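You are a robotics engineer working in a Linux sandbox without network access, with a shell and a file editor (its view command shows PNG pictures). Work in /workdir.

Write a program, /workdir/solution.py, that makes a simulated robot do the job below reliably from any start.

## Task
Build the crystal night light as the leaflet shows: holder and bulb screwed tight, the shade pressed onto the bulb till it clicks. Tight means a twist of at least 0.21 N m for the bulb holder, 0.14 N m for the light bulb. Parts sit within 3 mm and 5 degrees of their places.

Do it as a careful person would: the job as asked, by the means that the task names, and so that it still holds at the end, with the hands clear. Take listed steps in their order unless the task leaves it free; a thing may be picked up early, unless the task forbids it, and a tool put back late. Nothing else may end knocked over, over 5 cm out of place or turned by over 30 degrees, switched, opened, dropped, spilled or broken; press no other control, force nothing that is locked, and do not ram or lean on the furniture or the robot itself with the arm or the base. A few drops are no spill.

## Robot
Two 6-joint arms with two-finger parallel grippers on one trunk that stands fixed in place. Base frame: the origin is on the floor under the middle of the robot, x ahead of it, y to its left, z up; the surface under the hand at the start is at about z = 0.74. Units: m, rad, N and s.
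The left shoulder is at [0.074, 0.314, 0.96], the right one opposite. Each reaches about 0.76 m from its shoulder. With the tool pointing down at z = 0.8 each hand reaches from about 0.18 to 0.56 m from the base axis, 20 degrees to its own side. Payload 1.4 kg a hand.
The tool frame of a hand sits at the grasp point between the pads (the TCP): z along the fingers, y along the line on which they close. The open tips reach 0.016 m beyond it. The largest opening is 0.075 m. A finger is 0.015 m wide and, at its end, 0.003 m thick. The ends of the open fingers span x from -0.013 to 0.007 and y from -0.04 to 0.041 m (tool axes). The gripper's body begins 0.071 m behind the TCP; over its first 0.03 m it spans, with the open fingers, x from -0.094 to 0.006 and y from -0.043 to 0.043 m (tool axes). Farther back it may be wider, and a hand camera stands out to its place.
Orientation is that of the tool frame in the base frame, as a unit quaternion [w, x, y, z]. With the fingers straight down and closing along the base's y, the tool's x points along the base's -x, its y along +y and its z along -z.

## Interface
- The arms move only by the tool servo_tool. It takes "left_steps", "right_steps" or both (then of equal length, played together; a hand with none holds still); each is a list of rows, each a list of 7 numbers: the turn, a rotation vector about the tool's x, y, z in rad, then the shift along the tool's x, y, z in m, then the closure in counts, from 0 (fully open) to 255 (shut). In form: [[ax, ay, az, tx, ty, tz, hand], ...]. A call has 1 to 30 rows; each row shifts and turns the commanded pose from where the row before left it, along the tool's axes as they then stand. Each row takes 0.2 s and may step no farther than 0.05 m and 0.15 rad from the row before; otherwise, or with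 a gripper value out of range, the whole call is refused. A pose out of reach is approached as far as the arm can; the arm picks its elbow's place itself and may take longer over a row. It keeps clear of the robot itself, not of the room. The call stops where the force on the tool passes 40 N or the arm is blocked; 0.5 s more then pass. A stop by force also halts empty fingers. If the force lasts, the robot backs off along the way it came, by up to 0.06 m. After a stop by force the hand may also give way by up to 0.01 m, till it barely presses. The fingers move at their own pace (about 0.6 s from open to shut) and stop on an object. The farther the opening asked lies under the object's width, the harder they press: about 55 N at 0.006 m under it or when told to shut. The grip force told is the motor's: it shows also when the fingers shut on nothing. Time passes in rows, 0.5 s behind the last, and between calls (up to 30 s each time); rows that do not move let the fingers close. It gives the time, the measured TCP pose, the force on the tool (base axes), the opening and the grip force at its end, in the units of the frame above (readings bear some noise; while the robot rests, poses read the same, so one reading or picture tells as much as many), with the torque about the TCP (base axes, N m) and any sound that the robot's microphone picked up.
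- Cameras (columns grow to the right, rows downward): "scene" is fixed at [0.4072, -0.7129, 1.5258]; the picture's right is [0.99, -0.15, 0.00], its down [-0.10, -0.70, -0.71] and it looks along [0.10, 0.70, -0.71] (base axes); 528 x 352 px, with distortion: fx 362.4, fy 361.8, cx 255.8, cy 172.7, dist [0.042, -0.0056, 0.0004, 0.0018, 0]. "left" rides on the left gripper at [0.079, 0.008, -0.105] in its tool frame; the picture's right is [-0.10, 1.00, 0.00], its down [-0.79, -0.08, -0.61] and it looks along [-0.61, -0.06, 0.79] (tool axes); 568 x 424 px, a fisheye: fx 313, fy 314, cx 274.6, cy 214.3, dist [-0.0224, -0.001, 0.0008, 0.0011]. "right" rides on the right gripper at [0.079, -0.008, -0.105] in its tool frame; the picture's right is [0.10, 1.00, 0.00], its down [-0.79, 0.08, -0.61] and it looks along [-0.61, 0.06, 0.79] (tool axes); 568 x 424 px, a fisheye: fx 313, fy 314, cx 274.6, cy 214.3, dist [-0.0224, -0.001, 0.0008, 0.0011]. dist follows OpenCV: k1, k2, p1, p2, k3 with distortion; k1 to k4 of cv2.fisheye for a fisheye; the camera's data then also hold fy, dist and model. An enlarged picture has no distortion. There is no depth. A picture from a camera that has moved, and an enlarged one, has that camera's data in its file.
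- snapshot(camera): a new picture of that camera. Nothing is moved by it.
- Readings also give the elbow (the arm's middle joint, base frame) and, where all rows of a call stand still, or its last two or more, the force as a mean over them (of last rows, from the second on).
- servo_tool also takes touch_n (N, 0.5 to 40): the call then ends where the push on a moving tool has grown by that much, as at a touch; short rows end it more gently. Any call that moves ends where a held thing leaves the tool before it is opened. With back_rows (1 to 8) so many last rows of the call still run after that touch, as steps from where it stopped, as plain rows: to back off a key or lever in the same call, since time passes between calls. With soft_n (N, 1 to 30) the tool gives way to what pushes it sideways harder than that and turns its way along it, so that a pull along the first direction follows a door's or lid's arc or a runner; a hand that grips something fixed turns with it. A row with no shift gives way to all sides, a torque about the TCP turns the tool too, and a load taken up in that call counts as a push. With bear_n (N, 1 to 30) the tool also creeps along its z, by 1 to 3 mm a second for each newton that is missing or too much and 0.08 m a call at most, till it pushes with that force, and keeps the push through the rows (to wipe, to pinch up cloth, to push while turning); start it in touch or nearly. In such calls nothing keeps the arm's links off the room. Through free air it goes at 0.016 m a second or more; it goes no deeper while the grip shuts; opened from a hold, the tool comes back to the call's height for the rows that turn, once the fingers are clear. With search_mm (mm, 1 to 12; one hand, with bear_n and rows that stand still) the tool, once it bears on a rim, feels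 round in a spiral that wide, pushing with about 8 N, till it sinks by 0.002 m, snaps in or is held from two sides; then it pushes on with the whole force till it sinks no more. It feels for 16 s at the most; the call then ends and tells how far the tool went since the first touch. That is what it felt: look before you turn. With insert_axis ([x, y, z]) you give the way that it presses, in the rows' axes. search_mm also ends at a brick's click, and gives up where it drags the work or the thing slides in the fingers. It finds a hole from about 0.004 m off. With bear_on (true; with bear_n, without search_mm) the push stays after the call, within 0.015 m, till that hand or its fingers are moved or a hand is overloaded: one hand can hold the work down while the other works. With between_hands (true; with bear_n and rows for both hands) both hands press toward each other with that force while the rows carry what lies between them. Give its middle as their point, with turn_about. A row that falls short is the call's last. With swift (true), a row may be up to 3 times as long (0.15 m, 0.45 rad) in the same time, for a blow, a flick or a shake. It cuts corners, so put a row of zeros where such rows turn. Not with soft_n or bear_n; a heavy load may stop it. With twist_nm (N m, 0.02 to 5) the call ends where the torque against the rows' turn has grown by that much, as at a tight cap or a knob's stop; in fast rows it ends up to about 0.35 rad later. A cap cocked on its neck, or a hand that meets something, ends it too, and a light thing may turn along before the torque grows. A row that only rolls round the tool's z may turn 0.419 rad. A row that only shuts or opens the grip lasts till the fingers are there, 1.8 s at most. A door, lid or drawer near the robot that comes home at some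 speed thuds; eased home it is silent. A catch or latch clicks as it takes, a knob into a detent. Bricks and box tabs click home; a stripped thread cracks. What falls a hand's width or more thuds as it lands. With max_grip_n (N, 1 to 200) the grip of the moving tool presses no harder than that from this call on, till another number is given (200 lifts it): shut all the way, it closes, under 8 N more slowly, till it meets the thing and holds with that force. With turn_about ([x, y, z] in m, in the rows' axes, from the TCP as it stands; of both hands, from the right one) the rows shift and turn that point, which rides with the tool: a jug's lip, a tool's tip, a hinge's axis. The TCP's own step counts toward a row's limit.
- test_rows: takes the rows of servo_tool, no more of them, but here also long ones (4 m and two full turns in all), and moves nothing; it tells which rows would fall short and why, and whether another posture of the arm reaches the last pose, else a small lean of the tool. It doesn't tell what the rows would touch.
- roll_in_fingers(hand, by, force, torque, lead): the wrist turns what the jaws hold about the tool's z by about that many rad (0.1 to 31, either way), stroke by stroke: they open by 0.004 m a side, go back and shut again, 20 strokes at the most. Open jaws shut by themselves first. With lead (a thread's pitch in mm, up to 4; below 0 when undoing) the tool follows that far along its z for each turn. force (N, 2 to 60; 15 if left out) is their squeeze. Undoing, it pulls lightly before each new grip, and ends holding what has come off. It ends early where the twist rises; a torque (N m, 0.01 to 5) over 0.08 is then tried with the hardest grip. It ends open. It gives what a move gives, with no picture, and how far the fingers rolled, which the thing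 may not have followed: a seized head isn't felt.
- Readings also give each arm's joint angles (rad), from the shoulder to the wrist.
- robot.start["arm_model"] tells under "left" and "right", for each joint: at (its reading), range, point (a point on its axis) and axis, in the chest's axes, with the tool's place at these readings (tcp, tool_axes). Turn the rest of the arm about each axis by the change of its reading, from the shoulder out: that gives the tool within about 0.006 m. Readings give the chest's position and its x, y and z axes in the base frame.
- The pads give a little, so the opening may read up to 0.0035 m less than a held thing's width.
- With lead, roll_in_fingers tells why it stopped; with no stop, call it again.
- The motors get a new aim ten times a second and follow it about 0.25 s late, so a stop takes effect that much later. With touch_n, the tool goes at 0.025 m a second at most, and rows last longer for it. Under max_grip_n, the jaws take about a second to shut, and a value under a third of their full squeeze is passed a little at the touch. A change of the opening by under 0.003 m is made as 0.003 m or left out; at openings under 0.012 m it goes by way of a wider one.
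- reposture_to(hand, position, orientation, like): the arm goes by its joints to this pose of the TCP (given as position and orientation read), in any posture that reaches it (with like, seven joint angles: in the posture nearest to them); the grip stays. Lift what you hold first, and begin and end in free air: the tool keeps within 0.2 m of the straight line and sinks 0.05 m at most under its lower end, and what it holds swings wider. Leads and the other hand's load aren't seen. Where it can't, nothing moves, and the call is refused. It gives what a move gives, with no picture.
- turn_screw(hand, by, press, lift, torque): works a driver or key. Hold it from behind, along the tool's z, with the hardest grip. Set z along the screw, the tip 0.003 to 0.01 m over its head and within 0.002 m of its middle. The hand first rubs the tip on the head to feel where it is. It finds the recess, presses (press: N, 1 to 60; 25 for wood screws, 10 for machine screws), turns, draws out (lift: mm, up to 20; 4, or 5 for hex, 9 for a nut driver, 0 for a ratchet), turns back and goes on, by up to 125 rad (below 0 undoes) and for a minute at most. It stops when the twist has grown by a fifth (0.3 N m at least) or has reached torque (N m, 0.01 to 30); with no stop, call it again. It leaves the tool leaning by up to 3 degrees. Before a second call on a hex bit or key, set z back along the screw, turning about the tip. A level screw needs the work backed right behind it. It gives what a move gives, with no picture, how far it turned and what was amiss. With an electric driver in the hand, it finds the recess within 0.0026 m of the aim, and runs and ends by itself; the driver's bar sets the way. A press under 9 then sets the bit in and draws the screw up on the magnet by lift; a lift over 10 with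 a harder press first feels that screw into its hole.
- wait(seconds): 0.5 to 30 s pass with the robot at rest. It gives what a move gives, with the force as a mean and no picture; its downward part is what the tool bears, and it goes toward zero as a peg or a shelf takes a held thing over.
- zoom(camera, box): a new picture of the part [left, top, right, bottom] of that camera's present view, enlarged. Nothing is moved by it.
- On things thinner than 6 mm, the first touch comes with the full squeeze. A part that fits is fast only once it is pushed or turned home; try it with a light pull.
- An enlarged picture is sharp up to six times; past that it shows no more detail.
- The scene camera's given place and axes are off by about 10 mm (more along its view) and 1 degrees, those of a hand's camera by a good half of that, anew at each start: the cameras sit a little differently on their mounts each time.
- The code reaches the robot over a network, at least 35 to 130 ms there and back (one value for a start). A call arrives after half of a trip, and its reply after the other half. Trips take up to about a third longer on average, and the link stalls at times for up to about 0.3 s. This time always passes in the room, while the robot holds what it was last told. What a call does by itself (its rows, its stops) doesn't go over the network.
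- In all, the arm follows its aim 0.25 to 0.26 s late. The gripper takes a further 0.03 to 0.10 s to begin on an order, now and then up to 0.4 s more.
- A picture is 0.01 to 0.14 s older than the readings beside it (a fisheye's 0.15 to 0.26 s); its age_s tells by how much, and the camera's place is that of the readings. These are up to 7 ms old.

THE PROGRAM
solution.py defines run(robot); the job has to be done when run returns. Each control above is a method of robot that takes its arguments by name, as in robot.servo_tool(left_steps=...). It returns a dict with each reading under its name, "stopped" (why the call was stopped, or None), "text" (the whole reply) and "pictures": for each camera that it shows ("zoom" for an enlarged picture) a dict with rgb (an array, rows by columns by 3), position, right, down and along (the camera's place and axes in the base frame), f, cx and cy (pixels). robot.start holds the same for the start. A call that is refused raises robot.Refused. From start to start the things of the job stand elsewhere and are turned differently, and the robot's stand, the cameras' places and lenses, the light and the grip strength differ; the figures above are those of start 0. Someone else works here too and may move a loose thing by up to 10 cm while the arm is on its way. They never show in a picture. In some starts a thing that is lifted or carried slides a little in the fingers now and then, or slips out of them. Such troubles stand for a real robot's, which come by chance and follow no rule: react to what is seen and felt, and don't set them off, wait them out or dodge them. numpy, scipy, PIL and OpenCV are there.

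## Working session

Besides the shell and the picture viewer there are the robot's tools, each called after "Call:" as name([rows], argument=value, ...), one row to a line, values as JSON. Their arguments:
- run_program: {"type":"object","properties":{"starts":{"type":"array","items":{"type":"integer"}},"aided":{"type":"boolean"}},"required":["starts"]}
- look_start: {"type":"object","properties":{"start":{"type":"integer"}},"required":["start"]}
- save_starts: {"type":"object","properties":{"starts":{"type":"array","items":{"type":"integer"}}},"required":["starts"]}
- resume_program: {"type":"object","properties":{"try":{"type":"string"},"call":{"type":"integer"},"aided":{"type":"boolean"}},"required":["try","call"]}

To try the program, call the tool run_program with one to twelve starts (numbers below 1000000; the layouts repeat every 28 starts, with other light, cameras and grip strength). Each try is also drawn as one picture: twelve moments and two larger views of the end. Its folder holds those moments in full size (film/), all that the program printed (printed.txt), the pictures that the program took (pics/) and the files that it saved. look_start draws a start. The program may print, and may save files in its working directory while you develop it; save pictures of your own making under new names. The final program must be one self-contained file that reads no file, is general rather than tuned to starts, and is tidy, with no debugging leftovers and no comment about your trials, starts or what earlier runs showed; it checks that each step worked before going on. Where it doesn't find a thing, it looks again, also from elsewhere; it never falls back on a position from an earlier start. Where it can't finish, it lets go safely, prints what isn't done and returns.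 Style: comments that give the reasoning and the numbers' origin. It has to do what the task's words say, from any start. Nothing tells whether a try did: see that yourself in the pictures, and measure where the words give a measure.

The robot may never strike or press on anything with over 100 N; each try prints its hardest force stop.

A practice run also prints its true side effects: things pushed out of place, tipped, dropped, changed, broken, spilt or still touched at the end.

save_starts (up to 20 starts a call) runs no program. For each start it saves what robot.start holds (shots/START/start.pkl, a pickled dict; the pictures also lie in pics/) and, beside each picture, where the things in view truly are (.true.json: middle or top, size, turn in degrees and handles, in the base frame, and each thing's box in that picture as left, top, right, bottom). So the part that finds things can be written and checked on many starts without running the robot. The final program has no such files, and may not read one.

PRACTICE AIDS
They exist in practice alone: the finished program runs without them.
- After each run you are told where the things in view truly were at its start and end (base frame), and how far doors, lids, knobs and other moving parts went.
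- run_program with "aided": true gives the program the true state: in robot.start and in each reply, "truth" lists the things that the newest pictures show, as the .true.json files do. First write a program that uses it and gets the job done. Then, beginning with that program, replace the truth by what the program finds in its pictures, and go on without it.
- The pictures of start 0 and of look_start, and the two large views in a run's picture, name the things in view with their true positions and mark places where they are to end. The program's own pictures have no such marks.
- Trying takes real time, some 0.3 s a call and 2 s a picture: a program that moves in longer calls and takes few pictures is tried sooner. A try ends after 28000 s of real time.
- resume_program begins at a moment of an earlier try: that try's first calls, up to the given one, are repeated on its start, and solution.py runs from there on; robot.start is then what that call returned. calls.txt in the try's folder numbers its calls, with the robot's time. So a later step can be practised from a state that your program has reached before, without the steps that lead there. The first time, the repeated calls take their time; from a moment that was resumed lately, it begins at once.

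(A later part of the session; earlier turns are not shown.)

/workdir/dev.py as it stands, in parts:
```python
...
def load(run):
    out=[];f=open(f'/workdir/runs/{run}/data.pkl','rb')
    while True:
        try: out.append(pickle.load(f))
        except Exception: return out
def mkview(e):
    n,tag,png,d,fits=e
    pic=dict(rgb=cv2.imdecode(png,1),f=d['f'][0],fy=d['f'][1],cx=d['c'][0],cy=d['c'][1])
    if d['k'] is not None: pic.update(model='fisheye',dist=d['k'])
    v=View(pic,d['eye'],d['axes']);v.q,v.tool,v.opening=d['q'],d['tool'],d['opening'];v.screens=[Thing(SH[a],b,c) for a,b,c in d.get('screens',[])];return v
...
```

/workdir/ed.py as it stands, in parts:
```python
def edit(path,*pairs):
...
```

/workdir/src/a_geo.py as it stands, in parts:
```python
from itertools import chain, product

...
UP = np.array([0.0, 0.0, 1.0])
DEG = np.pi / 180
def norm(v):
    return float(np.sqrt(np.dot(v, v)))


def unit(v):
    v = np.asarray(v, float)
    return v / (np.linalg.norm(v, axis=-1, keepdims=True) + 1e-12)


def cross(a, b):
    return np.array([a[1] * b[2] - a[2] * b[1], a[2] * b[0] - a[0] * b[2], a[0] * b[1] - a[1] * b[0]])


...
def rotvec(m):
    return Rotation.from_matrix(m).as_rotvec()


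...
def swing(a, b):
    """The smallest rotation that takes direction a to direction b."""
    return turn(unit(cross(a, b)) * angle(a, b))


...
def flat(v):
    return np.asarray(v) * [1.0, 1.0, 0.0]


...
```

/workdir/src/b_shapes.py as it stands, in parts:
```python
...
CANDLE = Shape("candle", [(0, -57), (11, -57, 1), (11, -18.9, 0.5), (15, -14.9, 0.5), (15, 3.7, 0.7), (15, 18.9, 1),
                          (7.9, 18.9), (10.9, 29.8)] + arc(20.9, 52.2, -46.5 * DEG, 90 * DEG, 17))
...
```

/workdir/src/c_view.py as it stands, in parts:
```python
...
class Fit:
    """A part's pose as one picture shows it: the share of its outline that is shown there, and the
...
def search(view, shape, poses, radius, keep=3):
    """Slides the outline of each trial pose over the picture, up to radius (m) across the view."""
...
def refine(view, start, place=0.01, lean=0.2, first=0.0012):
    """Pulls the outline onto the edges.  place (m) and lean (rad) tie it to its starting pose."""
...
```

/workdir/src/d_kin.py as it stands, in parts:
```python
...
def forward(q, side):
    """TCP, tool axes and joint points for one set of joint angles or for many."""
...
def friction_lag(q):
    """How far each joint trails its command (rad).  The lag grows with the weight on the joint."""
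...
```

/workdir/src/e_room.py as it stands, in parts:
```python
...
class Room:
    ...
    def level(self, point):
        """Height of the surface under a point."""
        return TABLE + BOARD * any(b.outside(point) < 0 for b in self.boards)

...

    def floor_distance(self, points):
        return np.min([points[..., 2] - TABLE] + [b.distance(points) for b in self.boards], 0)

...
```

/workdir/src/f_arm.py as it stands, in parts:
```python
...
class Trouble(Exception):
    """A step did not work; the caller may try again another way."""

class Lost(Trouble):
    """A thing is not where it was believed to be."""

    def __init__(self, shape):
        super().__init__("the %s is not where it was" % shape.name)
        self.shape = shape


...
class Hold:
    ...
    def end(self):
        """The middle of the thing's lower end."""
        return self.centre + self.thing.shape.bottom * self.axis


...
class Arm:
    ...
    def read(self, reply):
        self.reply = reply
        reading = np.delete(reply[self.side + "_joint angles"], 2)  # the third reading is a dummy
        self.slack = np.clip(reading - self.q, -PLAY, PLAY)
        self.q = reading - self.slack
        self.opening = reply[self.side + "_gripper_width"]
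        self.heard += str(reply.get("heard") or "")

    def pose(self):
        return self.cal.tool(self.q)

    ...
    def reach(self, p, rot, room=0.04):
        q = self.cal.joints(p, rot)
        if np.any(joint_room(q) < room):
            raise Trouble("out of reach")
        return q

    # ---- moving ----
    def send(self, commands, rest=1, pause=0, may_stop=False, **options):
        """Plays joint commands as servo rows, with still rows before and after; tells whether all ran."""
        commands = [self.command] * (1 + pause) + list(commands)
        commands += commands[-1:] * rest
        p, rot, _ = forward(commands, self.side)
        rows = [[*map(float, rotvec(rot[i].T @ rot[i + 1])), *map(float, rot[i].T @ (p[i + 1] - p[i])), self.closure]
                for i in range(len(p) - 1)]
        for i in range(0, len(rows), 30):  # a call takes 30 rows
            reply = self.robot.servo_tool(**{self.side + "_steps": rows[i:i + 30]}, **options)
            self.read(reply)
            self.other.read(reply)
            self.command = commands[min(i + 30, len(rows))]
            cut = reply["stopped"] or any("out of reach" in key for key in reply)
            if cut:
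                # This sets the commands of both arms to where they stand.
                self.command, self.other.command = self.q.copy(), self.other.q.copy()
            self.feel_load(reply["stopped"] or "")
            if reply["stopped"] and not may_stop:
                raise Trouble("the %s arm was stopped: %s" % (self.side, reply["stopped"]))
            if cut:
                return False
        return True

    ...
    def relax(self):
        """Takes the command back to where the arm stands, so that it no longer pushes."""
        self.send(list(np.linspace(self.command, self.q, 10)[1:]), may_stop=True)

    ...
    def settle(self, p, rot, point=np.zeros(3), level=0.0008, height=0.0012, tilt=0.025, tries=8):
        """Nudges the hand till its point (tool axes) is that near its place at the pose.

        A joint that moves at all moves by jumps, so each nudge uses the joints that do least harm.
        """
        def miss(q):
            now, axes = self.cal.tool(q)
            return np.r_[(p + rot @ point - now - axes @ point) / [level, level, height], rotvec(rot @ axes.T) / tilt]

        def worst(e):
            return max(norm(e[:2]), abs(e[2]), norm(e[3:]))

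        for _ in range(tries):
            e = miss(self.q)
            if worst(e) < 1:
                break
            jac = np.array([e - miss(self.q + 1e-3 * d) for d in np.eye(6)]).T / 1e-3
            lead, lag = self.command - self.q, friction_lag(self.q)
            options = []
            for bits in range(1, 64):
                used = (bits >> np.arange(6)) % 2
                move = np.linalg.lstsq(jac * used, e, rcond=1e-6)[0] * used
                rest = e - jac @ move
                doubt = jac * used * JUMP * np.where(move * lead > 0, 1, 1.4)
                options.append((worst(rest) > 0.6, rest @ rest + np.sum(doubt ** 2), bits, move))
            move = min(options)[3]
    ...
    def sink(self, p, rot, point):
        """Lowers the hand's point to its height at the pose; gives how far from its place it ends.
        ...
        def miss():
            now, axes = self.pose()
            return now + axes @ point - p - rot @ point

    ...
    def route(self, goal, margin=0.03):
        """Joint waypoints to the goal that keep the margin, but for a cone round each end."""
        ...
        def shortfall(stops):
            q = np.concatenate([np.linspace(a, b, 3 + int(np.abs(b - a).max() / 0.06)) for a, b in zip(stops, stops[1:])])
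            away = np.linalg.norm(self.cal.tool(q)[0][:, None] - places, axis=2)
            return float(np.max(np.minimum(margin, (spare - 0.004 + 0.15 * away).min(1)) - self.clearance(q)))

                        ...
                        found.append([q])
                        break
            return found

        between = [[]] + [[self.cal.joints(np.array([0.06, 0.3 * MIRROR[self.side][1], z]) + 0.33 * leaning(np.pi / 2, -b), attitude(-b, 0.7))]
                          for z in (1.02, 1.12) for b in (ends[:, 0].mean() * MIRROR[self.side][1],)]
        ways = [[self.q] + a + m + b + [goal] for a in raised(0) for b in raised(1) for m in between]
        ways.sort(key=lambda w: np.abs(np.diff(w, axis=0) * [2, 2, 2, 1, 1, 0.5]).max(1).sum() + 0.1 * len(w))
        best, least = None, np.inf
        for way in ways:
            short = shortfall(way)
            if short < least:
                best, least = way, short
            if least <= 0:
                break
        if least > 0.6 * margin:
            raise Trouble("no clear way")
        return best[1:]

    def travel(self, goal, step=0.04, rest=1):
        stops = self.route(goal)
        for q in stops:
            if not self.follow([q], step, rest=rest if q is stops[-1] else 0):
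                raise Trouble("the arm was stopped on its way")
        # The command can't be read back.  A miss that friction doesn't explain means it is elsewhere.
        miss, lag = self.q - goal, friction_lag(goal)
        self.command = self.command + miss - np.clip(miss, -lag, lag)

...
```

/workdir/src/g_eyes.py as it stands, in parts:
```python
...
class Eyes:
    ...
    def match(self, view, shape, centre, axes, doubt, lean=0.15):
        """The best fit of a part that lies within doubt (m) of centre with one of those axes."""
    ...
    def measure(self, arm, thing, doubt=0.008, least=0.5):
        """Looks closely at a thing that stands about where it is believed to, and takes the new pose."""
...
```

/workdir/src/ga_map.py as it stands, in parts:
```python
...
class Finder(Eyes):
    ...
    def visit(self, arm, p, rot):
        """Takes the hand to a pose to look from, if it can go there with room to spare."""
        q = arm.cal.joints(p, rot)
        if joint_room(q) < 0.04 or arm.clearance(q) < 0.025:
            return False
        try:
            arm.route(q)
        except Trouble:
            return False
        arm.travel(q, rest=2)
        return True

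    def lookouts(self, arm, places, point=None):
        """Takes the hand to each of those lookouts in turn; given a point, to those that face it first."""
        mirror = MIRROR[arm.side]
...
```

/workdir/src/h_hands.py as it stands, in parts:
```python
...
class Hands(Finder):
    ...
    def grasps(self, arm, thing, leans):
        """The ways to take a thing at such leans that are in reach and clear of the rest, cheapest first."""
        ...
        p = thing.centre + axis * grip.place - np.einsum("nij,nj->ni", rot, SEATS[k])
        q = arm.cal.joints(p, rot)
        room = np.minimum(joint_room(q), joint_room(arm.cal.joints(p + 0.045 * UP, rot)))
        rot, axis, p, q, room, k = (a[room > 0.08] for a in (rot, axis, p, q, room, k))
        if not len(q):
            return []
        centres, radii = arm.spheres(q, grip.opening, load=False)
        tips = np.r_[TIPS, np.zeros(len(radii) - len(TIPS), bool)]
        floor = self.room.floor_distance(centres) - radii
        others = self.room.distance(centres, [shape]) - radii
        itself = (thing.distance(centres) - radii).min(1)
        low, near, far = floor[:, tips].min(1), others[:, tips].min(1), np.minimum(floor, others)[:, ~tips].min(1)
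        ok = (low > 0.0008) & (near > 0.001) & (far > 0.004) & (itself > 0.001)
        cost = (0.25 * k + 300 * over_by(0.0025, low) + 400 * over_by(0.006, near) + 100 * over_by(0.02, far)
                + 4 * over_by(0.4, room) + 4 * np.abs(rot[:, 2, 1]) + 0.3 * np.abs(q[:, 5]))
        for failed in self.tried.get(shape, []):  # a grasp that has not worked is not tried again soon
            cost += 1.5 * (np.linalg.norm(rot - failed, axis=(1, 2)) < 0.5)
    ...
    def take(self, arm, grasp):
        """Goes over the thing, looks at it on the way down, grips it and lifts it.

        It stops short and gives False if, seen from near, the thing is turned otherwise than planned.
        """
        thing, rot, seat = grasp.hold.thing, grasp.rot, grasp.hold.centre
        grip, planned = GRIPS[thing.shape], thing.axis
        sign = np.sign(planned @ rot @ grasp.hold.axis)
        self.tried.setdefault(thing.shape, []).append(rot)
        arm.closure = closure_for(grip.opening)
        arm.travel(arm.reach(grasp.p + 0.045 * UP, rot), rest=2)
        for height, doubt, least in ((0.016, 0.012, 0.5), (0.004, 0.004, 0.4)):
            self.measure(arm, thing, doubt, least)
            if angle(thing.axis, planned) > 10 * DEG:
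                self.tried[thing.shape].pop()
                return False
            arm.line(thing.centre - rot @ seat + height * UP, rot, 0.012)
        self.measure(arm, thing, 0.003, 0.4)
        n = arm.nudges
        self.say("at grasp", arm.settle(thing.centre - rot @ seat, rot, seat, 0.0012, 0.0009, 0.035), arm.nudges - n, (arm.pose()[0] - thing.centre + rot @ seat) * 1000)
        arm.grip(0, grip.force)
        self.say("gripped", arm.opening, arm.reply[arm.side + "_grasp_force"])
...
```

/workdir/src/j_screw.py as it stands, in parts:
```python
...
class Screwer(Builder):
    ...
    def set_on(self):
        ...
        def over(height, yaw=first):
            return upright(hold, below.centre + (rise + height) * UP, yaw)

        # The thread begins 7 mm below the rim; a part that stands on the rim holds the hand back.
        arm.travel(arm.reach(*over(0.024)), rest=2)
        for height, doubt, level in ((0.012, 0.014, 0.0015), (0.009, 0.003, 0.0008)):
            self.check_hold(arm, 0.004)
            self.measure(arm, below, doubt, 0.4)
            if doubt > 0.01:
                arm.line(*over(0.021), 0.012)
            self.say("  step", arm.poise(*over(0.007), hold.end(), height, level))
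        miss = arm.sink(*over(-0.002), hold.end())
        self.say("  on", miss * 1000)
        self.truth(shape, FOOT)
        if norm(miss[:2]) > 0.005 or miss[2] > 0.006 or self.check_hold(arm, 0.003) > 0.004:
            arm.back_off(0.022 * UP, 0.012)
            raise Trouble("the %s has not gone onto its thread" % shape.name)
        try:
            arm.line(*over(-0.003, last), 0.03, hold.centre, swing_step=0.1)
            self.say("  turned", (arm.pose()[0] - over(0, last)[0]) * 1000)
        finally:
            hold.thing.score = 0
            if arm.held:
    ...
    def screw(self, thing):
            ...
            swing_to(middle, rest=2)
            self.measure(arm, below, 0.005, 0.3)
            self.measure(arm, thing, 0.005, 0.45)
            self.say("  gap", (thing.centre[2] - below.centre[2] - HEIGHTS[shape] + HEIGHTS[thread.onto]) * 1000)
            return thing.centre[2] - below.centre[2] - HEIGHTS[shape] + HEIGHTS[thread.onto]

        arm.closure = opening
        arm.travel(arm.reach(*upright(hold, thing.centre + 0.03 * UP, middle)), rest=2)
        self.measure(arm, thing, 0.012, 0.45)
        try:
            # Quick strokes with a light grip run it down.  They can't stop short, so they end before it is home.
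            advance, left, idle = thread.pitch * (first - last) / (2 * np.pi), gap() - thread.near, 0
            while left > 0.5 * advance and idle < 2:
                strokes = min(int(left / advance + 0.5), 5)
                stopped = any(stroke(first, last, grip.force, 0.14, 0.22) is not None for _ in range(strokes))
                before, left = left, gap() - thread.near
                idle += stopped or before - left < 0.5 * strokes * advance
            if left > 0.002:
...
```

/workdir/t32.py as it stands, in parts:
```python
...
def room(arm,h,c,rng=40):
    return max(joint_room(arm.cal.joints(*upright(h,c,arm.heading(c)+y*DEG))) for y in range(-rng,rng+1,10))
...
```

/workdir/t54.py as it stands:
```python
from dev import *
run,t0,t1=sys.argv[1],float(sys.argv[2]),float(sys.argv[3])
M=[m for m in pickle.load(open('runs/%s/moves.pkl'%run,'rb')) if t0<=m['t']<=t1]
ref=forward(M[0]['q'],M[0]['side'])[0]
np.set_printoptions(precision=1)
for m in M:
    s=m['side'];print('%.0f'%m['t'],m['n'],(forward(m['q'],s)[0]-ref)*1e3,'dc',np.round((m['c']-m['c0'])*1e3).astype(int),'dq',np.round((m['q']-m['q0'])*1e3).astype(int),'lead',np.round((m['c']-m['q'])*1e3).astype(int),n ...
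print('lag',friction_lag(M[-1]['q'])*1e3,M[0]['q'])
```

```bash
cd /workdir && cat > t68.py <<'E'
from dev import *
import re
for run in sorted(glob.glob('runs/04[12]_*')):
    if not os.path.isdir(run): continue
    L=open(run+'/log.txt').read().split('\n');E=None;o=[]
    for i,l in enumerate(L):
        m=re.match(r'\d+ #(\d+) pshade ([\d.]+)/\S+ shade \[(.*?)\] \[(.*?)\]',l)
        if m and 'TRUTH' in L[i+1]:
            E=E or {e[0]:e for e in load(run[5:])}
            T=[np.array(x.split(),float) for x in re.findall(r'\[(.*?)\]',L[i+1])];t=T[1]-T[0]-[0,0,26];v=np.array(m[3].split(),float)
            e=E[int(m[1])];s=unit(flat(e[4][0][1]-e[3]['eye']));d=v-t
            o.append('z%.0f:%+.1f,%+.1f,%+.1f'%(t[2],d@s,d@cross(UP,s),d[2])+(' ax%s'%np.round(np.array(m[4].split(),float)).astype(int) if t[2]<1 else ''))
    low=[re.search(r'\[(.*?)\]',l)[1].split() for l in L if '  lower' in l]
    if o: print(run[5:8],run[-3:],*o[:5],'| lower',*['%.0f/%.0f'%(np.hypot(float(a),float(b)),float(c)) for a,b,c in low][:8])
E
python3 t68.py
```

```text
041 116 z72:+0.6,+0.8,+0.7 z31:+0.3,-0.1,+0.8 z10:+0.1,+0.1,+0.5 z0:-5.4,+0.3,+1.7 ax[0 0] | lower 0/-2 0/-0 0/1 1/1 2/1 1/2 1/4
041 117 z67:+1.4,+0.5,-0.1 z34:+1.8,+0.1,+0.9 z11:+0.7,-0.3,+0.4 z0:-3.3,+0.1,+1.2 ax[0 0] | lower 2/-3 1/0 0/-0 1/0 1/1 1/3 3/4
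041 118 z70:+1.9,+0.5,+0.8 z31:+0.8,+0.2,+0.1 z11:+0.5,-0.1,+0.0 z0:-4.4,+0.0,+1.5 ax[0 0] | lower 1/-1 0/-0 1/-0 0/1 3/2 1/2 1/3
041 119 z65:+3.1,+2.1,+0.5 z32:+2.2,+1.5,+0.6 z13:+1.6,+1.0,-0.1 z0:-7.0,+0.6,+2.3 ax[1 0] | lower 1/-1 1/1 1/-1 1/1 1/1 1/3 0/2
041 122 z73:+2.1,+2.1,+0.1 z33:+0.5,+1.6,+0.4 z13:-1.1,+1.3,+0.2 z0:-3.3,+1.0,+2.9 ax[1 0] | lower 1/-0 1/-0 1/-0 1/1 1/2 2/2 1/4
042 115 z72:+2.7,+3.7,+1.1 z30:+1.2,+2.5,+0.1 z12:+1.3,+2.4,+0.6 z0:+1.4,+1.4,+0.4 ax[1 0] | lower 1/-1 2/-3 0/0 0/1 1/2 1/2 1/3
042 120 z63:+2.8,+1.3,+0.1 z30:+0.6,+0.5,+0.3 z12:+0.0,+0.3,+0.7 z0:-12.8,+1.2,+2.4 ax[1 0] z0:-14.0,+1.4,+2.7 ax[1 0] | lower 1/-3 1/-1 1/0 0/2 2/2 2/2 1/3
042 121 z62:+2.5,+0.4,+0.2 z34:+1.8,-0.3,+0.0 z12:+1.4,-0.6,+0.7 z0:+4.2,-0.5,+0.2 ax[0 0] | lower 1/-2 1/0 1/-2 1/-0 1/2 2/3 2/3
042 123 z64:+3.5,+2.2,+0.0 z33:+1.5,+1.6,+0.0 z11:+2.3,+1.2,+0.0 z0:-9.7,+1.3,+2.1 ax[1 0] | lower 1/1 0/-1 0/-1 1/1 1/2 2/2 1/3
042 125 z66:+1.5,+3.5,+0.2 z34:+0.8,+2.6,+0.6 z14:+0.2,+3.2,+0.3 z0:-4.4,+1.8,+1.5 ax[2 1] | lower 1/1 1/-0 1/0 1/1 0/2 1/2 1/4
042 127 z69:+3.6,+1.6,-0.2 z32:+2.9,+1.4,+0.5 z13:+2.4,+0.9,+0.2 | lower 1/-1 1/1 1/2 1/1 3/1 2/2 3/3
042 130 z66:+3.8,+3.0,+1.0 z32:+3.5,+1.7,+0.7 z13:+1.8,+1.3,-0.3 z0:-4.8,+0.9,+1.3 ax[1 0] | lower 0/-1 0/1 0/-1 0/1 2/1 1/2 1/2
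042 131 z71:+3.0,-0.7,+0.6 z33:+1.2,-0.5,+0.2 z13:+1.8,+0.1,+0.0 z0:-4.9,-0.5,+1.5 ax[0 0] | lower 1/-4 1/-0 0/-0 1/1 2/1 2/2 1/4
042 140 z60:+3.6,+1.9,+0.1 z34:+3.0,+0.5,+0.8 z12:+1.6,+1.4,+0.7 z0:-4.3,+0.7,+1.6 ax[1 0] | lower 0/1 1/0 2/-0 1/1 1/2 3/2 1/4
```

```bash
cd /workdir && cat > t68.py <<'E'
from dev import *
import re
R=[]
for run in sorted(glob.glob('runs/04[12]_*')):
    if not os.path.isdir(run): continue
    L=open(run+'/log.txt').read().split('\n');E=None;o=[];first=None
    for i,l in enumerate(L):
        m=re.match(r'\d+ #(\d+) pshade ([\d.]+)/\S+ shade \[(.*?)\] \[(.*?)\]',l)
        if m and 'TRUTH' in L[i+1]:
            E=E or {e[0]:e for e in load(run[5:])}
            T=[np.array(x.split(),float) for x in re.findall(r'\[(.*?)\]',L[i+1])];t=T[1]-T[0]-[0,0,26]
            if t[2]<5: continue
            e,c=E[int(m[1])],E[int(m[1])-1];s=unit(flat(e[4][0][1]-e[3]['eye']));B=np.array([s,cross(UP,s)])
            f=refine(mkview(c),Fit(CANDLE,*c[4][0][1:3]),.002,.1,.0006);first=first or f
            row=[]
            for ce,ax in ((c[4][0][1],UP),(f.centre,f.axis),(first.centre,first.axis)):
                v=swing(ax,UP)@(e[4][0][1]-ce)*1000-[0,0,64];row+=list(B@(v-t))
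            R.append([t[2]]+row);o.append('z%.0f:%+.1f,%+.1f ax%+.1f,%+.1f'%(t[2],*row[4:],*(B@f.axis/DEG)))
    if o: print(run[5:8],run[-3:],*o[:3])
R=np.array(R)
for lo,hi in ((50,90),(20,50),(5,20)):
    r=R[(R[:,0]>lo)&(R[:,0]<hi),1:];print(lo,r.mean(0),r.std(0))
E
python3 t68.py
```

```text
041 116 z72:+3.7,+0.5 ax-1.3,+0.1 z31:+3.9,-0.1 ax-0.9,+0.4 z10:+3.3,+0.5 ax-1.0,+0.4
041 117 z67:+5.2,-0.3 ax-1.6,+0.3 z34:+4.6,-0.4 ax+0.1,+0.3 z11:+4.1,-0.4 ax+1.5,+0.7
041 118 z70:+4.6,+0.1 ax-1.7,+0.2 z31:+3.6,+0.2 ax-1.7,+0.3 z11:+3.1,+0.2 ax-1.4,+0.3
041 119 z65:+5.6,+0.5 ax-1.3,+0.7 z32:+5.2,+0.4 ax+0.2,+0.7 z13:+4.9,+0.1 ax+0.5,+0.7
041 122 z73:+3.4,-0.4 ax-0.6,+1.0 z33:+3.5,-0.0 ax-0.1,+1.0 z13:+3.7,+0.4 ax-0.7,+1.6
042 115 z72:+6.1,+0.7 ax-1.3,+1.2 z30:+4.5,+0.5 ax-1.4,+1.1 z12:+4.8,+0.7 ax-1.1,+1.0
042 120 z63:+3.3,-0.2 ax-0.3,+0.7 z30:+4.0,-0.4 ax+0.2,+1.1 z12:+3.8,-0.5 ax-0.1,+1.0
042 121 z62:+4.3,-0.3 ax-0.9,+0.3 z34:+4.4,-0.8 ax-0.3,+0.3 z12:+4.3,-0.8 ax-0.6,+0.4
042 123 z64:+4.3,-0.0 ax-0.4,+1.0 z33:+3.2,+0.1 ax+0.5,+1.3 z11:+3.7,+0.2 ax+0.0,+1.4
042 125 z66:+5.4,+0.8 ax-1.8,+1.2 z34:+4.1,+0.5 ax-1.5,+1.2 z14:+3.6,+0.6 ax-0.6,-0.3
042 127 z69:+3.6,-0.0 ax-0.1,+0.7 z32:+3.5,+0.2 ax+0.3,+0.9 z13:+4.1,-0.1 ax+0.1,+0.7
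042 130 z66:+5.8,+0.0 ax-1.0,+1.3 z32:+5.9,-0.4 ax-0.1,+1.2 z13:+5.1,-0.4 ax-1.6,+1.3
042 131 z71:+4.0,-0.4 ax-0.4,-0.1 z33:+2.9,-0.1 ax-1.5,+0.0 z13:+4.2,+0.2 ax-1.0,-0.1
042 140 z60:+5.2,+0.7 ax-1.0,+0.5 z34:+5.4,-0.3 ax-0.2,+0.6 z12:+4.4,+0.7 ax-0.1,+0.4
50 [2.58 1.63 4.6  0.13 4.6  0.13] [0.93 1.22 0.9  0.43 0.9  0.43]
20 [ 1.59  0.95  2.04 -0.32  4.19 -0.06] [0.96 0.98 1.45 0.53 0.84 0.38]
5 [ 1.04  0.87  1.25 -0.05  4.08  0.1 ] [0.95 1.   1.64 1.25 0.57 0.46]
```

```bash
cd /workdir && for f in runs/042_*/log.txt; do echo -n "${f:14:3} "; grep -E "^[0-9]+   (down|on) " $f | python3 -c "
import sys,re,numpy as np
print(*['%s%.1f/%.0f'%('' if 'down' in l else '*',np.hypot(*v[:2]),v[2]) for l in sys.stdin for v in [np.array(re.search(r'\[(.*?)\]',l)[1].split(),float)]])"; done; sed -n '/^752 set_on/,/^790/p' runs/042_start127/log.txt | cut -c1-150; python3 t54.py 042_start127 760 771 | cut -c1-200
```

```text
113 2.2/-5 1.9/-4 1.5/-2 1.0/-2 2.0/-1 4.0/2 *2.9/7 *1.0/-1
115 0.6/-0 0.8/1 1.1/-2 1.0/2 1.0/-0 0.8/1 *0.1/2 *0.7/3
120 0.4/-0 0.7/2 1.4/1 0.9/-0 0.8/0 0.5/-1 *0.2/1 *2.0/2
121 0.4/-3 1.5/-3 0.7/1 1.3/-3 0.9/-1 0.8/-2 *0.6/2 *2.8/4
123 0.4/2 0.8/-2 0.5/1 0.7/-1 0.7/2 0.7/1 *0.1/1 *0.4/2
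124 
125 0.5/1 0.7/2 0.3/1 0.9/-1 0.4/1 0.9/-1 *0.7/1 *1.3/3
127 0.4/-3 0.6/-5 1.3/-2 1.1/-3 0.6/0 0.4/2 *1.9/5 *5.3/4 *5.2/2 *1.4/1
128 0.5/0 1.0/-2 0.8/-2 0.8/0 0.9/0 0.1/-0
130 0.7/-0 2.0/0 0.9/2 0.9/-0 0.4/2 1.2/0 *0.6/2 *1.6/3
131 2.3/-10 0.7/-4 1.0/-2 0.1/-2 1.0/-2 0.3/-1 *0.2/1 *0.9/3
140 0.7/-1 1.2/-2 0.9/-2 0.4/1 0.2/2 0.5/-3 *2.9/2 *0.3/4
752 set_on 70.17 72.22 2.218
758 #161 t bulb 0.78/0.96 hold [ 0.2  0.1 -0.4] 0.8629 [14.2  0.4  8.3] 70.81 -1.76
758 #162 holder 0.70/0.80 measure [ 1.3 -2.1 -0.6] 0.2941
761   step 0.5222
761 #163 t bulb 0.79/0.97 hold [ 0.1 -0.  -0.4] 1.605 [14.4  0.3  7.9] 72.41 -1.616
761 #164 holder 0.72/0.79 measure [ 0.7  0.1 -0.7] 0.2412
767   step 0.4936
770   on [2.9 4.4 3.9]
770    TRUTH t foot [394 -53 838] t0 y59; t bulb [395 -50 990] t7 y90;
772 TROUBLE the light bulb has not gone onto its thread
777 set_on 72.41 71.82 1.823
778 #165 t bulb 0.77/0.96 hold [-0.1  0.1  0. ] 0.4707 [14.3  0.4  8. ] 72.08 -1.953
778 #166 holder 0.67/0.75 measure [-0.1  0.5  0.3] 0.6223
781   step 0.7028
781 #167 t bulb 0.79/0.96 hold [-0.1  0.   0.1] 0.1055 [14.2  0.4  8. ] 71.98 -1.95
781 #168 holder 0.74/0.81 measure [ 0.3 -0.2  0.2] 0.2671
785   step 0.9529
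788   on [3.2 4.1 2.5]
788    TRUTH t foot [394 -53 838] t0 y59; t bulb [395 -50 990] t8 y90;
790 TROUBLE the light bulb has not gone onto its thread
761 3 [0. 0. 0.] dc [  0 -27  44 -53   0   0] dq [  0 -21  39 -51   0   2] lead [ -9 -34  24 -32  17  18] [1.6 1.  0.9]
763 3 [ 1.5  0.5 -1.5] dc [ -3   0  28 -52   0  27] dq [ -2   0  26 -57   0  28] lead [-10 -34  26 -28  17  17] [1.7 0.  0.4]
764 2 [-0.8 -0.4 -5.6] dc [  0   0   0  57   0 -31] dq [ 0  0  8  7  0 -4] lead [-10 -34  18  22  17 -10] [ 1.9  1.8 -0.4]
766 2 [-0.8 -0.5 -4.4] dc [  0  -4   0 -54   0   0] dq [ 0 -4  2 -4  0 -5] lead [-10 -34  16 -28  17  -5] [0.8 1.  0. ]
767 2 [ 0.3 -0.3 -3.4] dc [  0   0   0 -11   0  20] dq [ 0  0  0 -7  1  0] lead [-10 -34  16 -32  16  14] [ 1.3  0.5 -0.3]
769 9 [  3.4   3.2 -13.2] dc [  6  92 -11  21 -11 -10] dq [  0  42  -3 -26 -18   0] lead [-3 17  8 15 23  5] [-1.3  0.3  2.7]
770 3 [  4.    4.1 -16.3] dc [ 0 18  0  0  0  0] dq [ 0 12 -2 -3 -5  0] lead [-3 23 10 18 28  5] [-2.5 -1.3  2.7]
lag [ 8.  15.4 16.  26.2 13.  12. ] [ 0.4 -0.   2.1  0.   0.8 -0.3]
```

```bash
cd /workdir && for s in 130 131; do grep -B4 -A3 "TROUBLE out of reach" runs/042_start$s/log.txt | cut -c1-140; done; for s in 127 131; do grep -B3 -m1 "TROUBLE the night light foot" runs/042_start$s/log.txt | cut -c1-140; done; for s in 121 123 125 131; do echo == $s; grep -B7 -A1 "no way to take" runs/042_start$s/log.txt | grep -v TRUTH| cut -c1-140 | head -16; done
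```

```text
915 at grasp 0.5497 1 [-1.4 -0.4 -0.2]
916 gripped 0.0137 29.3
918 #170 pshade 0.83/0.90 hold [0.1 0.2 0.1] 0.4507 [25.1  0.2 40.9] 40.5 -0.448
923 #171 candle 0.84/1.00 candle [-6.8  0.9  1.6]
923 TROUBLE out of reach
931 #172 candle 0.83/1.00 candle [-0.1  0.3 -0.2]
939 #173 pshade 0.81/0.89 hold [-0.  -0.1 -0.3] 0.2091 [25.1  0.1 40.6] 40.3 -0.3716
939 #174 candle 0.74/1.00 candle [ 0.3 -0.3 -0.2]
977 at grasp 0.6526 4 [ 0.6 -0.4  0.5]
978 gripped 0.0138 29.4
980 #178 pshade 0.81/0.86 hold [ 1.  -0.3  0.9] 0.6803 [31.  -0.3 39.4] 45.36 0.4289
984 #179 candle 0.75/1.00 candle [ 5.5 -3.5  2.2]
984 TROUBLE out of reach
992 #180 candle 0.79/1.00 candle [-0.5  1.4 -0.6]
1004 #181 pshade 0.84/0.85 hold [-0.1 -0.  -0.7] 0.5985 [30.8 -0.3 38.6] 44.76 0.3927
1004 #182 candle 0.73/1.00 candle [ 0.3 -0.2 -0.3]
501    TRUTH t foot [395 -49 838] t0 y63; p dish [395 -50 874] t0 y-33;
501 screw 25 130
505 #143 holder 0.26/0.94 measure [-2.7 17.3 -2.7] 5.005
505 TROUBLE the night light foot is not where it was
771    TRUTH t foot [353  -8 838] t0 y32; p dish [353  -8 874] t0 y-174;
771 screw 40 130
775 #161 t bulb 0.38/0.94 measure [-8.3 13.4 -2.8] 1.205
775 TROUBLE the night light foot is not where it was
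== 121
470   pivot 27 [-1.3 -0.2 -4.4] 0.0361
472   seat [-1.3 -0.7 -1. ] 0.0361
474 #113 l ball 0.73/0.94 on lamp [-1.9 -1.8  7. ]
474 ##### STEP 5 call 341 cpu 58
481 #115 p dish 0.63/1.00 inspect [-1.3  2.8  5. ] 10.84 2.14
481   margin 0.1101 [0.63, 0.74] 170.7
481 TROUBLE there is no way to take the drip dish
487 #117 p dish 0.81/1.00 inspect [ 9.4 -1.4  0.5] 8.525 179.2
== 123
182   pivot 18 [ 0.8 -0.1 -2.1] 0.0453
184   seat [-3.1  3.  -2.2] 0.0444
187 #65 l ball 0.81/1.00 on lamp [-0.  -3.5 -5.2]
187 ##### STEP 3 call 140 cpu 40
195 #67 s bead 0.92/1.00 inspect [ 2.4  0.4 -1.8] 0.9849 1.184
195   margin 0.4692 [0.92, 0.92] 0.9849
195 TROUBLE there is no way to take the brass bead
202 #69 s bead 0.92/1.00 inspect [ 2.3 -0.2  0. ] 1.013 1.013
202   margin 0.4722 [0.92, 0.92] 1.013
202 TROUBLE there is no way to take the brass bead
210 #71 s bead 0.92/1.00 inspect [2.8 0.6 1.5] 0.7913 0.7913
== 125
  STOP stopped in row 5 (left hand): the held thing left the tool; the commanded pose is now the measured one
136 TROUBLE the bronze collar is not where it was
136 LOCATE bronze collar
139 #58 collar 0.79/1.00 new [307.2 467.5 758.7] 18.21 0.1588 0.9486 0.56
143 #61 collar 0.53/1.00 inspect [ 4.1  4.2 -1. ] 23.98 6.17
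143   margin 0.149 [0.53, 0.68] 164.4
143 TROUBLE there is no way to take the bronze collar
148 #63 collar 0.51/1.00 inspect [4.9 4.8 0.3] 24.13 168.3
== 131
88   dragged [-1.5  0.9 -6.8] [-0.5 -9.1  0. ]
96 #41 t foot 0.79/0.76 measure [0.8 0.1 1.2] 0.4365
102 #43 collar 0.91/1.00 inspect [-2.   3.9 -5.4] 20.55 4.338
102   margin 0.1233 [0.91, 0.78] 20.55
102 TROUBLE there is no way to take the bronze collar
106 #44 l ball 0.30/1.00 new [514.1 271.1 735.3] 3.859 -30.31 0.4956 0.7581
```

```bash
cd /workdir && python3 - <<'E'
import pickle,glob,numpy as np
np.set_printoptions(precision=1,suppress=True,linewidth=170)
for f in sorted(glob.glob('runs/04[12]_*/moves.pkl')):
    M=pickle.load(open(f,'rb'));o=[]
    for side in ('left','right'):
        F=np.array([m['F'] for m in M if m['side']==side and m['t']<66]);G=np.array([m['F'] for m in M if m['side']==side and m['t']>66 and m['n'] in (2,3,4)] or [[0,0,0]])
        o.append('%s survey max %.1f later z pct %s'%(side,np.linalg.norm(F,axis=1).max(),np.percentile(G[:,2],[2,50,80,90,97])))
    print(f[5:17],*o)
E
```

```text
041_start112 left survey max 3.6 later z pct [-2.   0.5  1.3  1.9  5.8] right survey max 3.2 later z pct [-2.5  0.   1.4  1.9 13.4]
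041_start113 left survey max 3.3 later z pct [-2.2  0.7  3.2  5.9 12. ] right survey max 3.6 later z pct [-2.2  0.8  2.   3.6  7.7]
041_start116 left survey max 3.5 later z pct [-2.6  0.6  1.6  3.6 15.4] right survey max 2.9 later z pct [-2.2  0.6  2.7  8.2 13.1]
041_start117 left survey max 4.0 later z pct [-2.4  0.6  2.1  4.1 11.9] right survey max 3.3 later z pct [-2.6  0.7  3.5  5.9 12.8]
041_start118 left survey max 4.6 later z pct [-1.8  0.6  1.7  2.2  8.7] right survey max 3.5 later z pct [-2.5  0.9  3.   6.8 11.5]
041_start119 left survey max 3.6 later z pct [-1.8  0.4  1.3  1.6  2.1] right survey max 4.1 later z pct [-2.8  0.2  1.8  4.7  9. ]
041_start120 left survey max 3.2 later z pct [-2.   0.4  1.3  3.4  5.3] right survey max 2.7 later z pct [-2.6 -0.4  1.   1.2  1.3]
041_start121 left survey max 2.7 later z pct [-2.3  0.6  1.5  3.4  6.9] right survey max 3.4 later z pct [-2.3  0.2  1.4  1.9  3.5]
041_start122 left survey max 3.2 later z pct [-2.1  0.5  1.   1.3  1.8] right survey max 3.8 later z pct [-2.3  0.8  4.6 10.6 13.6]
041_start126 left survey max 3.3 later z pct [-2.4  0.3  1.2  1.5  1.9] right survey max 3.4 later z pct [-2.1  0.5  1.6  9.5 33.8]
041_start128 left survey max 3.2 later z pct [-1.8  0.9  2.5  4.4  7.6] right survey max 3.5 later z pct [0. 0. 0. 0. 0.]
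041_start129 left survey max 4.1 later z pct [-2.5  0.7  1.4  1.8  2.4] right survey max 3.1 later z pct [-2.5  0.1  1.3  2.   3.7]
042_start113 left survey max 2.8 later z pct [-2.3  0.5  1.8  9.  14. ] right survey max 3.2 later z pct [-1.4  0.6  1.3  4.9  8.7]
042_start115 left survey max 3.7 later z pct [-2.7  0.3  1.3  1.8  3.5] right survey max 3.5 later z pct [-2.2  0.8  2.4  7.8 13.7]
042_start120 left survey max 3.0 later z pct [-2.4  0.9  1.9  3.9  5.8] right survey max 2.9 later z pct [-2.2  0.6  2.8  9.6 12.5]
042_start121 left survey max 3.3 later z pct [-1.7  0.8  8.1 17.5 25. ] right survey max 3.1 later z pct [-1.9  0.7  3.2  8.4 11.9]
042_start123 left survey max 2.9 later z pct [-2.   0.4  1.3  1.7 16.3] right survey max 3.3 later z pct [-2.6  0.5  2.9  7.7 11.7]
042_start124 left survey max 3.4 later z pct [-2.3 13.8 31.2 34.7 38.2] right survey max 3.8 later z pct [0. 0. 0. 0. 0.]
042_start125 left survey max 3.2 later z pct [-2.1  0.6  1.7  2.3  4.9] right survey max 2.9 later z pct [-2.4  0.7  3.6  7.4 11.6]
042_start127 left survey max 3.3 later z pct [-2.4  0.2  1.   1.4  1.8] right survey max 3.3 later z pct [-2.2  0.8  4.7 12.9 24.9]
042_start128 left survey max 4.0 later z pct [-2.3  0.4  1.3  2.2  9.5] right survey max 3.4 later z pct [-1.9 -0.1  0.4  0.7  0.7]
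042_start130 left survey max 3.8 later z pct [-2.6  0.6  1.5  1.9 15.6] right survey max 3.1 later z pct [-2.   1.   3.8  7.2 10.1]
042_start131 left survey max 3.4 later z pct [-2.1  0.2  1.   1.3  2. ] right survey max 3.4 later z pct [-2.2  0.6  2.8  7.4 12.9]
042_start140 left survey max 3.6 later z pct [-2.5  0.4  1.4  2.1  8.7] right survey max 3.2 later z pct [-2.6  1.   5.4 12.4 17.3]
```

```bash
cd /workdir
python3 - <<'E'
from ed import edit
edit('src/a_geo.py','from itertools import chain, product','from itertools import chain, islice, product')
edit('src/e_room.py','''    def floor_distance(self, points):''','''    def height_error(self, thing):
        """By how much a resting thing seems to hover; the calibration leaves up to 8 mm of that."""
        hull = thing.hull()
        lowest = hull[hull[:, 2] < hull[:, 2].min() + 0.001].mean(0)
        return np.clip(lowest[2] - self.level(lowest), -0.01, 0.01)

    def floor_distance(self, points):''')
edit('src/h_hands.py','floor = self.room.floor_distance(centres) - radii','floor = self.room.floor_distance(centres - self.room.height_error(thing) * UP) - radii',
'''        arm.travel(arm.reach(grasp.p + 0.045 * UP, rot), rest=2)
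''','''        arm.travel(arm.reach(grasp.p + 0.045 * UP, rot), rest=2)
        if not arm.allows([arm.reach(grasp.p, rot)]):
            return False
''','''        It stops short and gives False if, seen from near, the thing is turned otherwise than planned.''',
'''        It stops short and gives False if the robot won't go down there, or if the thing, seen from near,
        is turned otherwise than planned.''')
edit('src/f_arm.py',
'''class Lost(Trouble):''','''class NoWay(Trouble):
    """The hand can't get to a pose."""


class Lost(Trouble):''',
'raise Trouble("out of reach")','raise NoWay("a pose is out of the %s arm\'s reach" % self.side)',
'''    def send(self, commands''','''    def rows(self, commands):
        """The servo rows that lead from each joint command to the next."""
        p, rot, _ = forward(commands, self.side)
        return [[*map(float, rotvec(rot[i].T @ rot[i + 1])), *map(float, rot[i].T @ (p[i + 1] - p[i])), self.closure]
                for i in range(len(p) - 1)]

    def allows(self, stops):
        """Whether the robot, which keeps clear of itself by its own rules, would go through those joint waypoints."""
        leads = [b + np.sign(b - a) * friction_lag(b) for a, b in zip([self.q] + stops, stops)]
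        path = [np.linspace(a, b, 24 // len(stops) + 1)[1:] for a, b in zip([self.command] + leads, leads)]
        return "fall short" not in self.robot.test_rows(**{self.side + "_steps": self.rows([self.command, *chain(*path)])})["text"]

    def send(self, commands''',
('''        p, rot, _ = forward(commands, self.side)
        rows = [[*map''','''        for i in range(0, len(rows), 30)'''),'''        rows = self.rows(commands)
''',
'''        for _ in range(tries):
            e = miss(self.q)
''','''        for _ in range(tries):
            if self.reply[self.side + "_contact_force"][2] > 7 and miss(self.q)[2] < 0:  # in free air it reads under 5 N
                self.relax()
                p = p + (0.001 - height * miss(self.q)[2]) * UP
            e = miss(self.q)
''',
'''        """Nudges the hand till its point (tool axes) is that near its place at the pose.
''','''        """Nudges the hand till its point (tool axes) is that near its place at the pose, or is a
        millimetre over something that it has come down on.
''',
('''        best, least = None, np.inf
        for way in ways:''','''    def travel('''),'''
        def passable():
            """The ways that keep the margin, shortest first, and then those that keep much of it."""
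            narrow = []
            for way in ways:
                short = shortfall(way)
                if short <= 0:
                    yield way
                elif short < 0.6 * margin:
                    narrow.append((short, way))
            yield from (way for _, way in sorted(narrow, key=lambda pair: pair[0]))

        for way in islice(passable(), 6):
            if self.allows(way[1:]):
                return way[1:]
        raise NoWay("the %s arm has no clear way" % self.side)

''',
'raise Trouble("the arm was stopped on its way")','raise NoWay("the %s arm fell short on its way" % self.side)')
edit('src/ga_map.py','''        try:
            arm.route(q)
        except Trouble:
            return False
        arm.travel(q, rest=2)
        return True''','''        try:
            arm.travel(q, rest=2)
        except NoWay:
            return False
        return True''')
edit('src/j_screw.py','miss = arm.sink(*over(-0.002), hold.end())','miss = arm.sink(*over(-0.001), hold.end())',
'if norm(miss[:2]) > 0.005 or miss[2] > 0.006 or','if norm(miss[:2]) > 0.009 or miss[2] > 0.0055 or',
'''        self.measure(arm, thing, 0.012, 0.45)
        try:''','''        self.measure(arm, thing, 0.025, 0.45)  # the two arms' calibrations differ by up to 2 cm
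        try:''')
E
cat t41.py | head -60; cat t40.py | head -50
```

```text
# dry run with ideal kinematics and stubbed vision: catches programming errors
import t40,dev,sys,traceback
from t40 import *
class Sim(FakeRobot):
    class Refused(Exception): pass
    def __init__(s,j,start): s.j=j;s.start=start;s.q={a.side:a.q.copy() for a in (j.left,j.right)};s.w={'left':.075,'right':.075};s.t=0;s.n=0;s.strokes=0;s.cl={'left':0,'right':0};s.c=dict(s.q)
    def servo_tool(s,left_steps=None,right_steps=None,**o):
        side='left' if left_steps else 'right';rows=left_steps or right_steps;p,R,_=forward(s.c[side],side);stopped=None;r={};s.n+=1
        assert 1<=len(rows)<=30
        for row in rows:
            if norm(np.array(row[:3]))>.15 or norm(np.array(row[3:6]))>.05: raise s.Refused('row too long %s'%row)
            if row[6]==255 and s.cl[side]!=255 or (row[6]==255 and 'max_grip_n' in o and s.w[side]==0):
                p0=forward(s.q[side],side)[0];d,sh=min(((t.distance(p0+R[:,2]*.006),i,k) for i,(k,t) in enumerate(s.j.room.things.items())))[::2]
                s.w[side]=0 if d>.004 else .067 if s.j.steadying and side=='left' else .009 if sh is FOOT else GRIPS[sh].width-.001
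            elif row[6]<255: s.w[side]=.075*(1-row[6]/255)
            s.cl[side]=row[6]
            if 'twist_nm' in o and o['twist_nm']>.25: stopped='torque';break
            p,R=p+R@row[3:6],R@turn(np.array(row[:3]));q=inverse(p,R,side,1.0)
            if joint_room(q)<0: r['out of reach']=1;print('OUT OF REACH',q);break
            s.c[side]=q;s.t+=.2;lag=friction_lag(q);s.q[side]=np.clip(s.q[side],q-lag,q+lag)
        if stopped or r: s.c=dict(s.q)
        s.t+=.6
        for k in s.q: r.update({k+'_joint angles':np.insert(s.q[k],2,0),k+'_gripper_width':s.w[k],k+'_grasp_force':0,k+'_contact_force':np.zeros(3),k+'_torque':np.zeros(3)})
        if sys._getframe(2).f_code.co_name=='press': r['heard']='snap'
        return dict(r,stopped=stopped,time=s.t)
class V: pass
def zoom(a,c,r):
    u=a.aim(c);half=np.clip(r*a.lens.scale(c),48,200)
    if np.any(np.abs(u-a.lens.size/2)>a.lens.size/2+half/2): raise Trouble("out of the camera's view")
    v=V();v.tool=a.pose();v.eye=a.cal.camera(a.q)[0];return v
Arm.zoom=zoom
dev.bore_scores=lambda v,f,axes:np.abs(axes@f.axis)**20
for n in map(int,sys.argv[1:]):
    j=make(n);j.robot=j.left.robot=j.right.robot=R=Sim(j,j.robot.start)
    for a in (j.left,j.right): a.command=a.q.copy()
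    def match(view,shape,centre,axes,doubt,lean=0,j=j):
        t=j.room.things.get(shape);f=sys._getframe(1).f_code.co_name
        if f=='measure' and shape in THREADS and shape in j.lamp: centre=np.r_[centre[:2],max(TABLE+HEIGHTS[shape],centre[2]-.002)]
        if f=='identify': return Fit(shape,centre,t.axis,.9)
        return Fit(shape,centre,axes[len(axes)//2 if len(axes)==9 else 0],.6 if f=='inspect' else .9)
    j.match=match;j.scan=lambda *a:None;j.map_table=lambda:None;j.checkpoint=lambda n:None
    dev.refine=lambda v,f,*a:Fit(f.shape,f.centre,f.axis,.9)
    j.say=lambda *w: print('  ',int(R.t),*[x if not isinstance(x,float) else round(x,2) for x in w]) if str(w[0])[:3] in('TRO','SET','LOC','pre') else None
    t0=time.time();print('---',n)
    try: j.build()
    except Exception: print(traceback.format_exc()[-1500:])
    print('   end',len(j.lamp),'t',int(R.t),'calls',R.n,'cpu',int(time.time()-t0),flush=True)
from t23 import *
import sys,traceback
def make(n):
    j=Job(FakeRobot(n));T=truth(n);j.say=lambda *w:print(*w)
    for nm,t in T.items():
        c=np.array(t['centre'])
        if nm in SH:
            s=SH[nm]
            if s is FOOT: c[2]=TABLE
            ax=leaning(t['tilt']*DEG,t['yaw']*DEG)
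            if s in BALLS and ax[2]<0: ax=-ax
            j.room.things[s]=Thing(s,c,ax)
        elif 'board' in nm:
            side='left' if 'crystal' in nm else 'right'
            j.room.add_board(Box([c[0],c[1],TABLE+BOARD/2],BOARD_HALF,turn(UP*(t['yaw']+90)*DEG)),STUDS[side])
    for s,t in j.room.things.items():
        if s is not FOOT: t.centre[2]=max(t.centre[2],j.room.level(t.centre)+s.depth(t.axis)) if angle(t.axis,UP)>1.2 else t.centre[2]
    j.room.front=0.2;j.room.walls.append(Box([.4,max(.58,max(b.centre[1] for b in j.room.boards)+.27)+.1,1],[1,.1,1]))
    for a in (j.left,j.right):
        m=MIRROR[a.side];a.q=a.reach(np.array([0.25,0.52,1.0])*m,attitude(0.8*m[1],0.5))
    return j
if __name__=='__main__':
  for n in map(int,sys.argv[1:]):
    j=make(n);th=j.room.things;t0=time.time()
    try:
        print('---',n,'foot',th[FOOT].centre[:2],'cost %.1f'%j.site_cost(th[FOOT].centre))
        for shape in STACK+[HOLDER,BULB,SHADE]:
            t0=time.time()
            if shape in STACK:
                plan=j.plan_site()
                if plan:
                    site,arm,hold,yaw=plan;j.shift_lamp(site)
                    print('   drag',arm.side,site[:2],'cost %.1f'%j.site_cost(site),'h',(SEATS[0]-hold.centre)@hold.axis,'%.1fs'%(time.time()-t0))
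            t0=time.time()
            user=j.left if shape in STACK else j.right
            fit=(lambda h:j.way_down(h)[0]) if shape in STACK else (lambda h:j.first_turn(h)[0]) if shape is not SHADE else (lambda h:j.way_to_press(j.right,h,.072)[0])
            pick=j.best_grasp(user,th[shape],fit);cost=pick.cost if pick else np.inf
            txt='%s %.1f'%(shape.name[-6:],cost)+(' lean%d s%d'%pick.kind if pick else '')
            if pick and shape in STACK: txt+=' gap%.3f'%j.way_down(pick.hold)[2]
            if pick and shape is SHADE:
                c,yaw=j.way_to_press(j.right,pick.hold,.072);txt+=' F%d'%most_force(j.right.cal.joints(*upright(pick.hold,np.r_[th[FOOT].centre[:2],TABLE+HEIGHTS[SHADE]],yaw)),'right')
            if cost>3.5:
                plan=j.plan_shift(user,th[shape],fit);txt+=' -> shift %.1f %s'%(plan[0],plan[1] and plan[1].side)
            print('  ',txt,'(%.1fs)'%(time.time()-t0),end=';')
            th[shape]=Thing(shape,np.r_[th[FOOT].centre[:2],TABLE+HEIGHTS[shape]],UP);j.lamp.append(shape)
        print()
    except Exception: print(traceback.format_exc()[-1200:])
```

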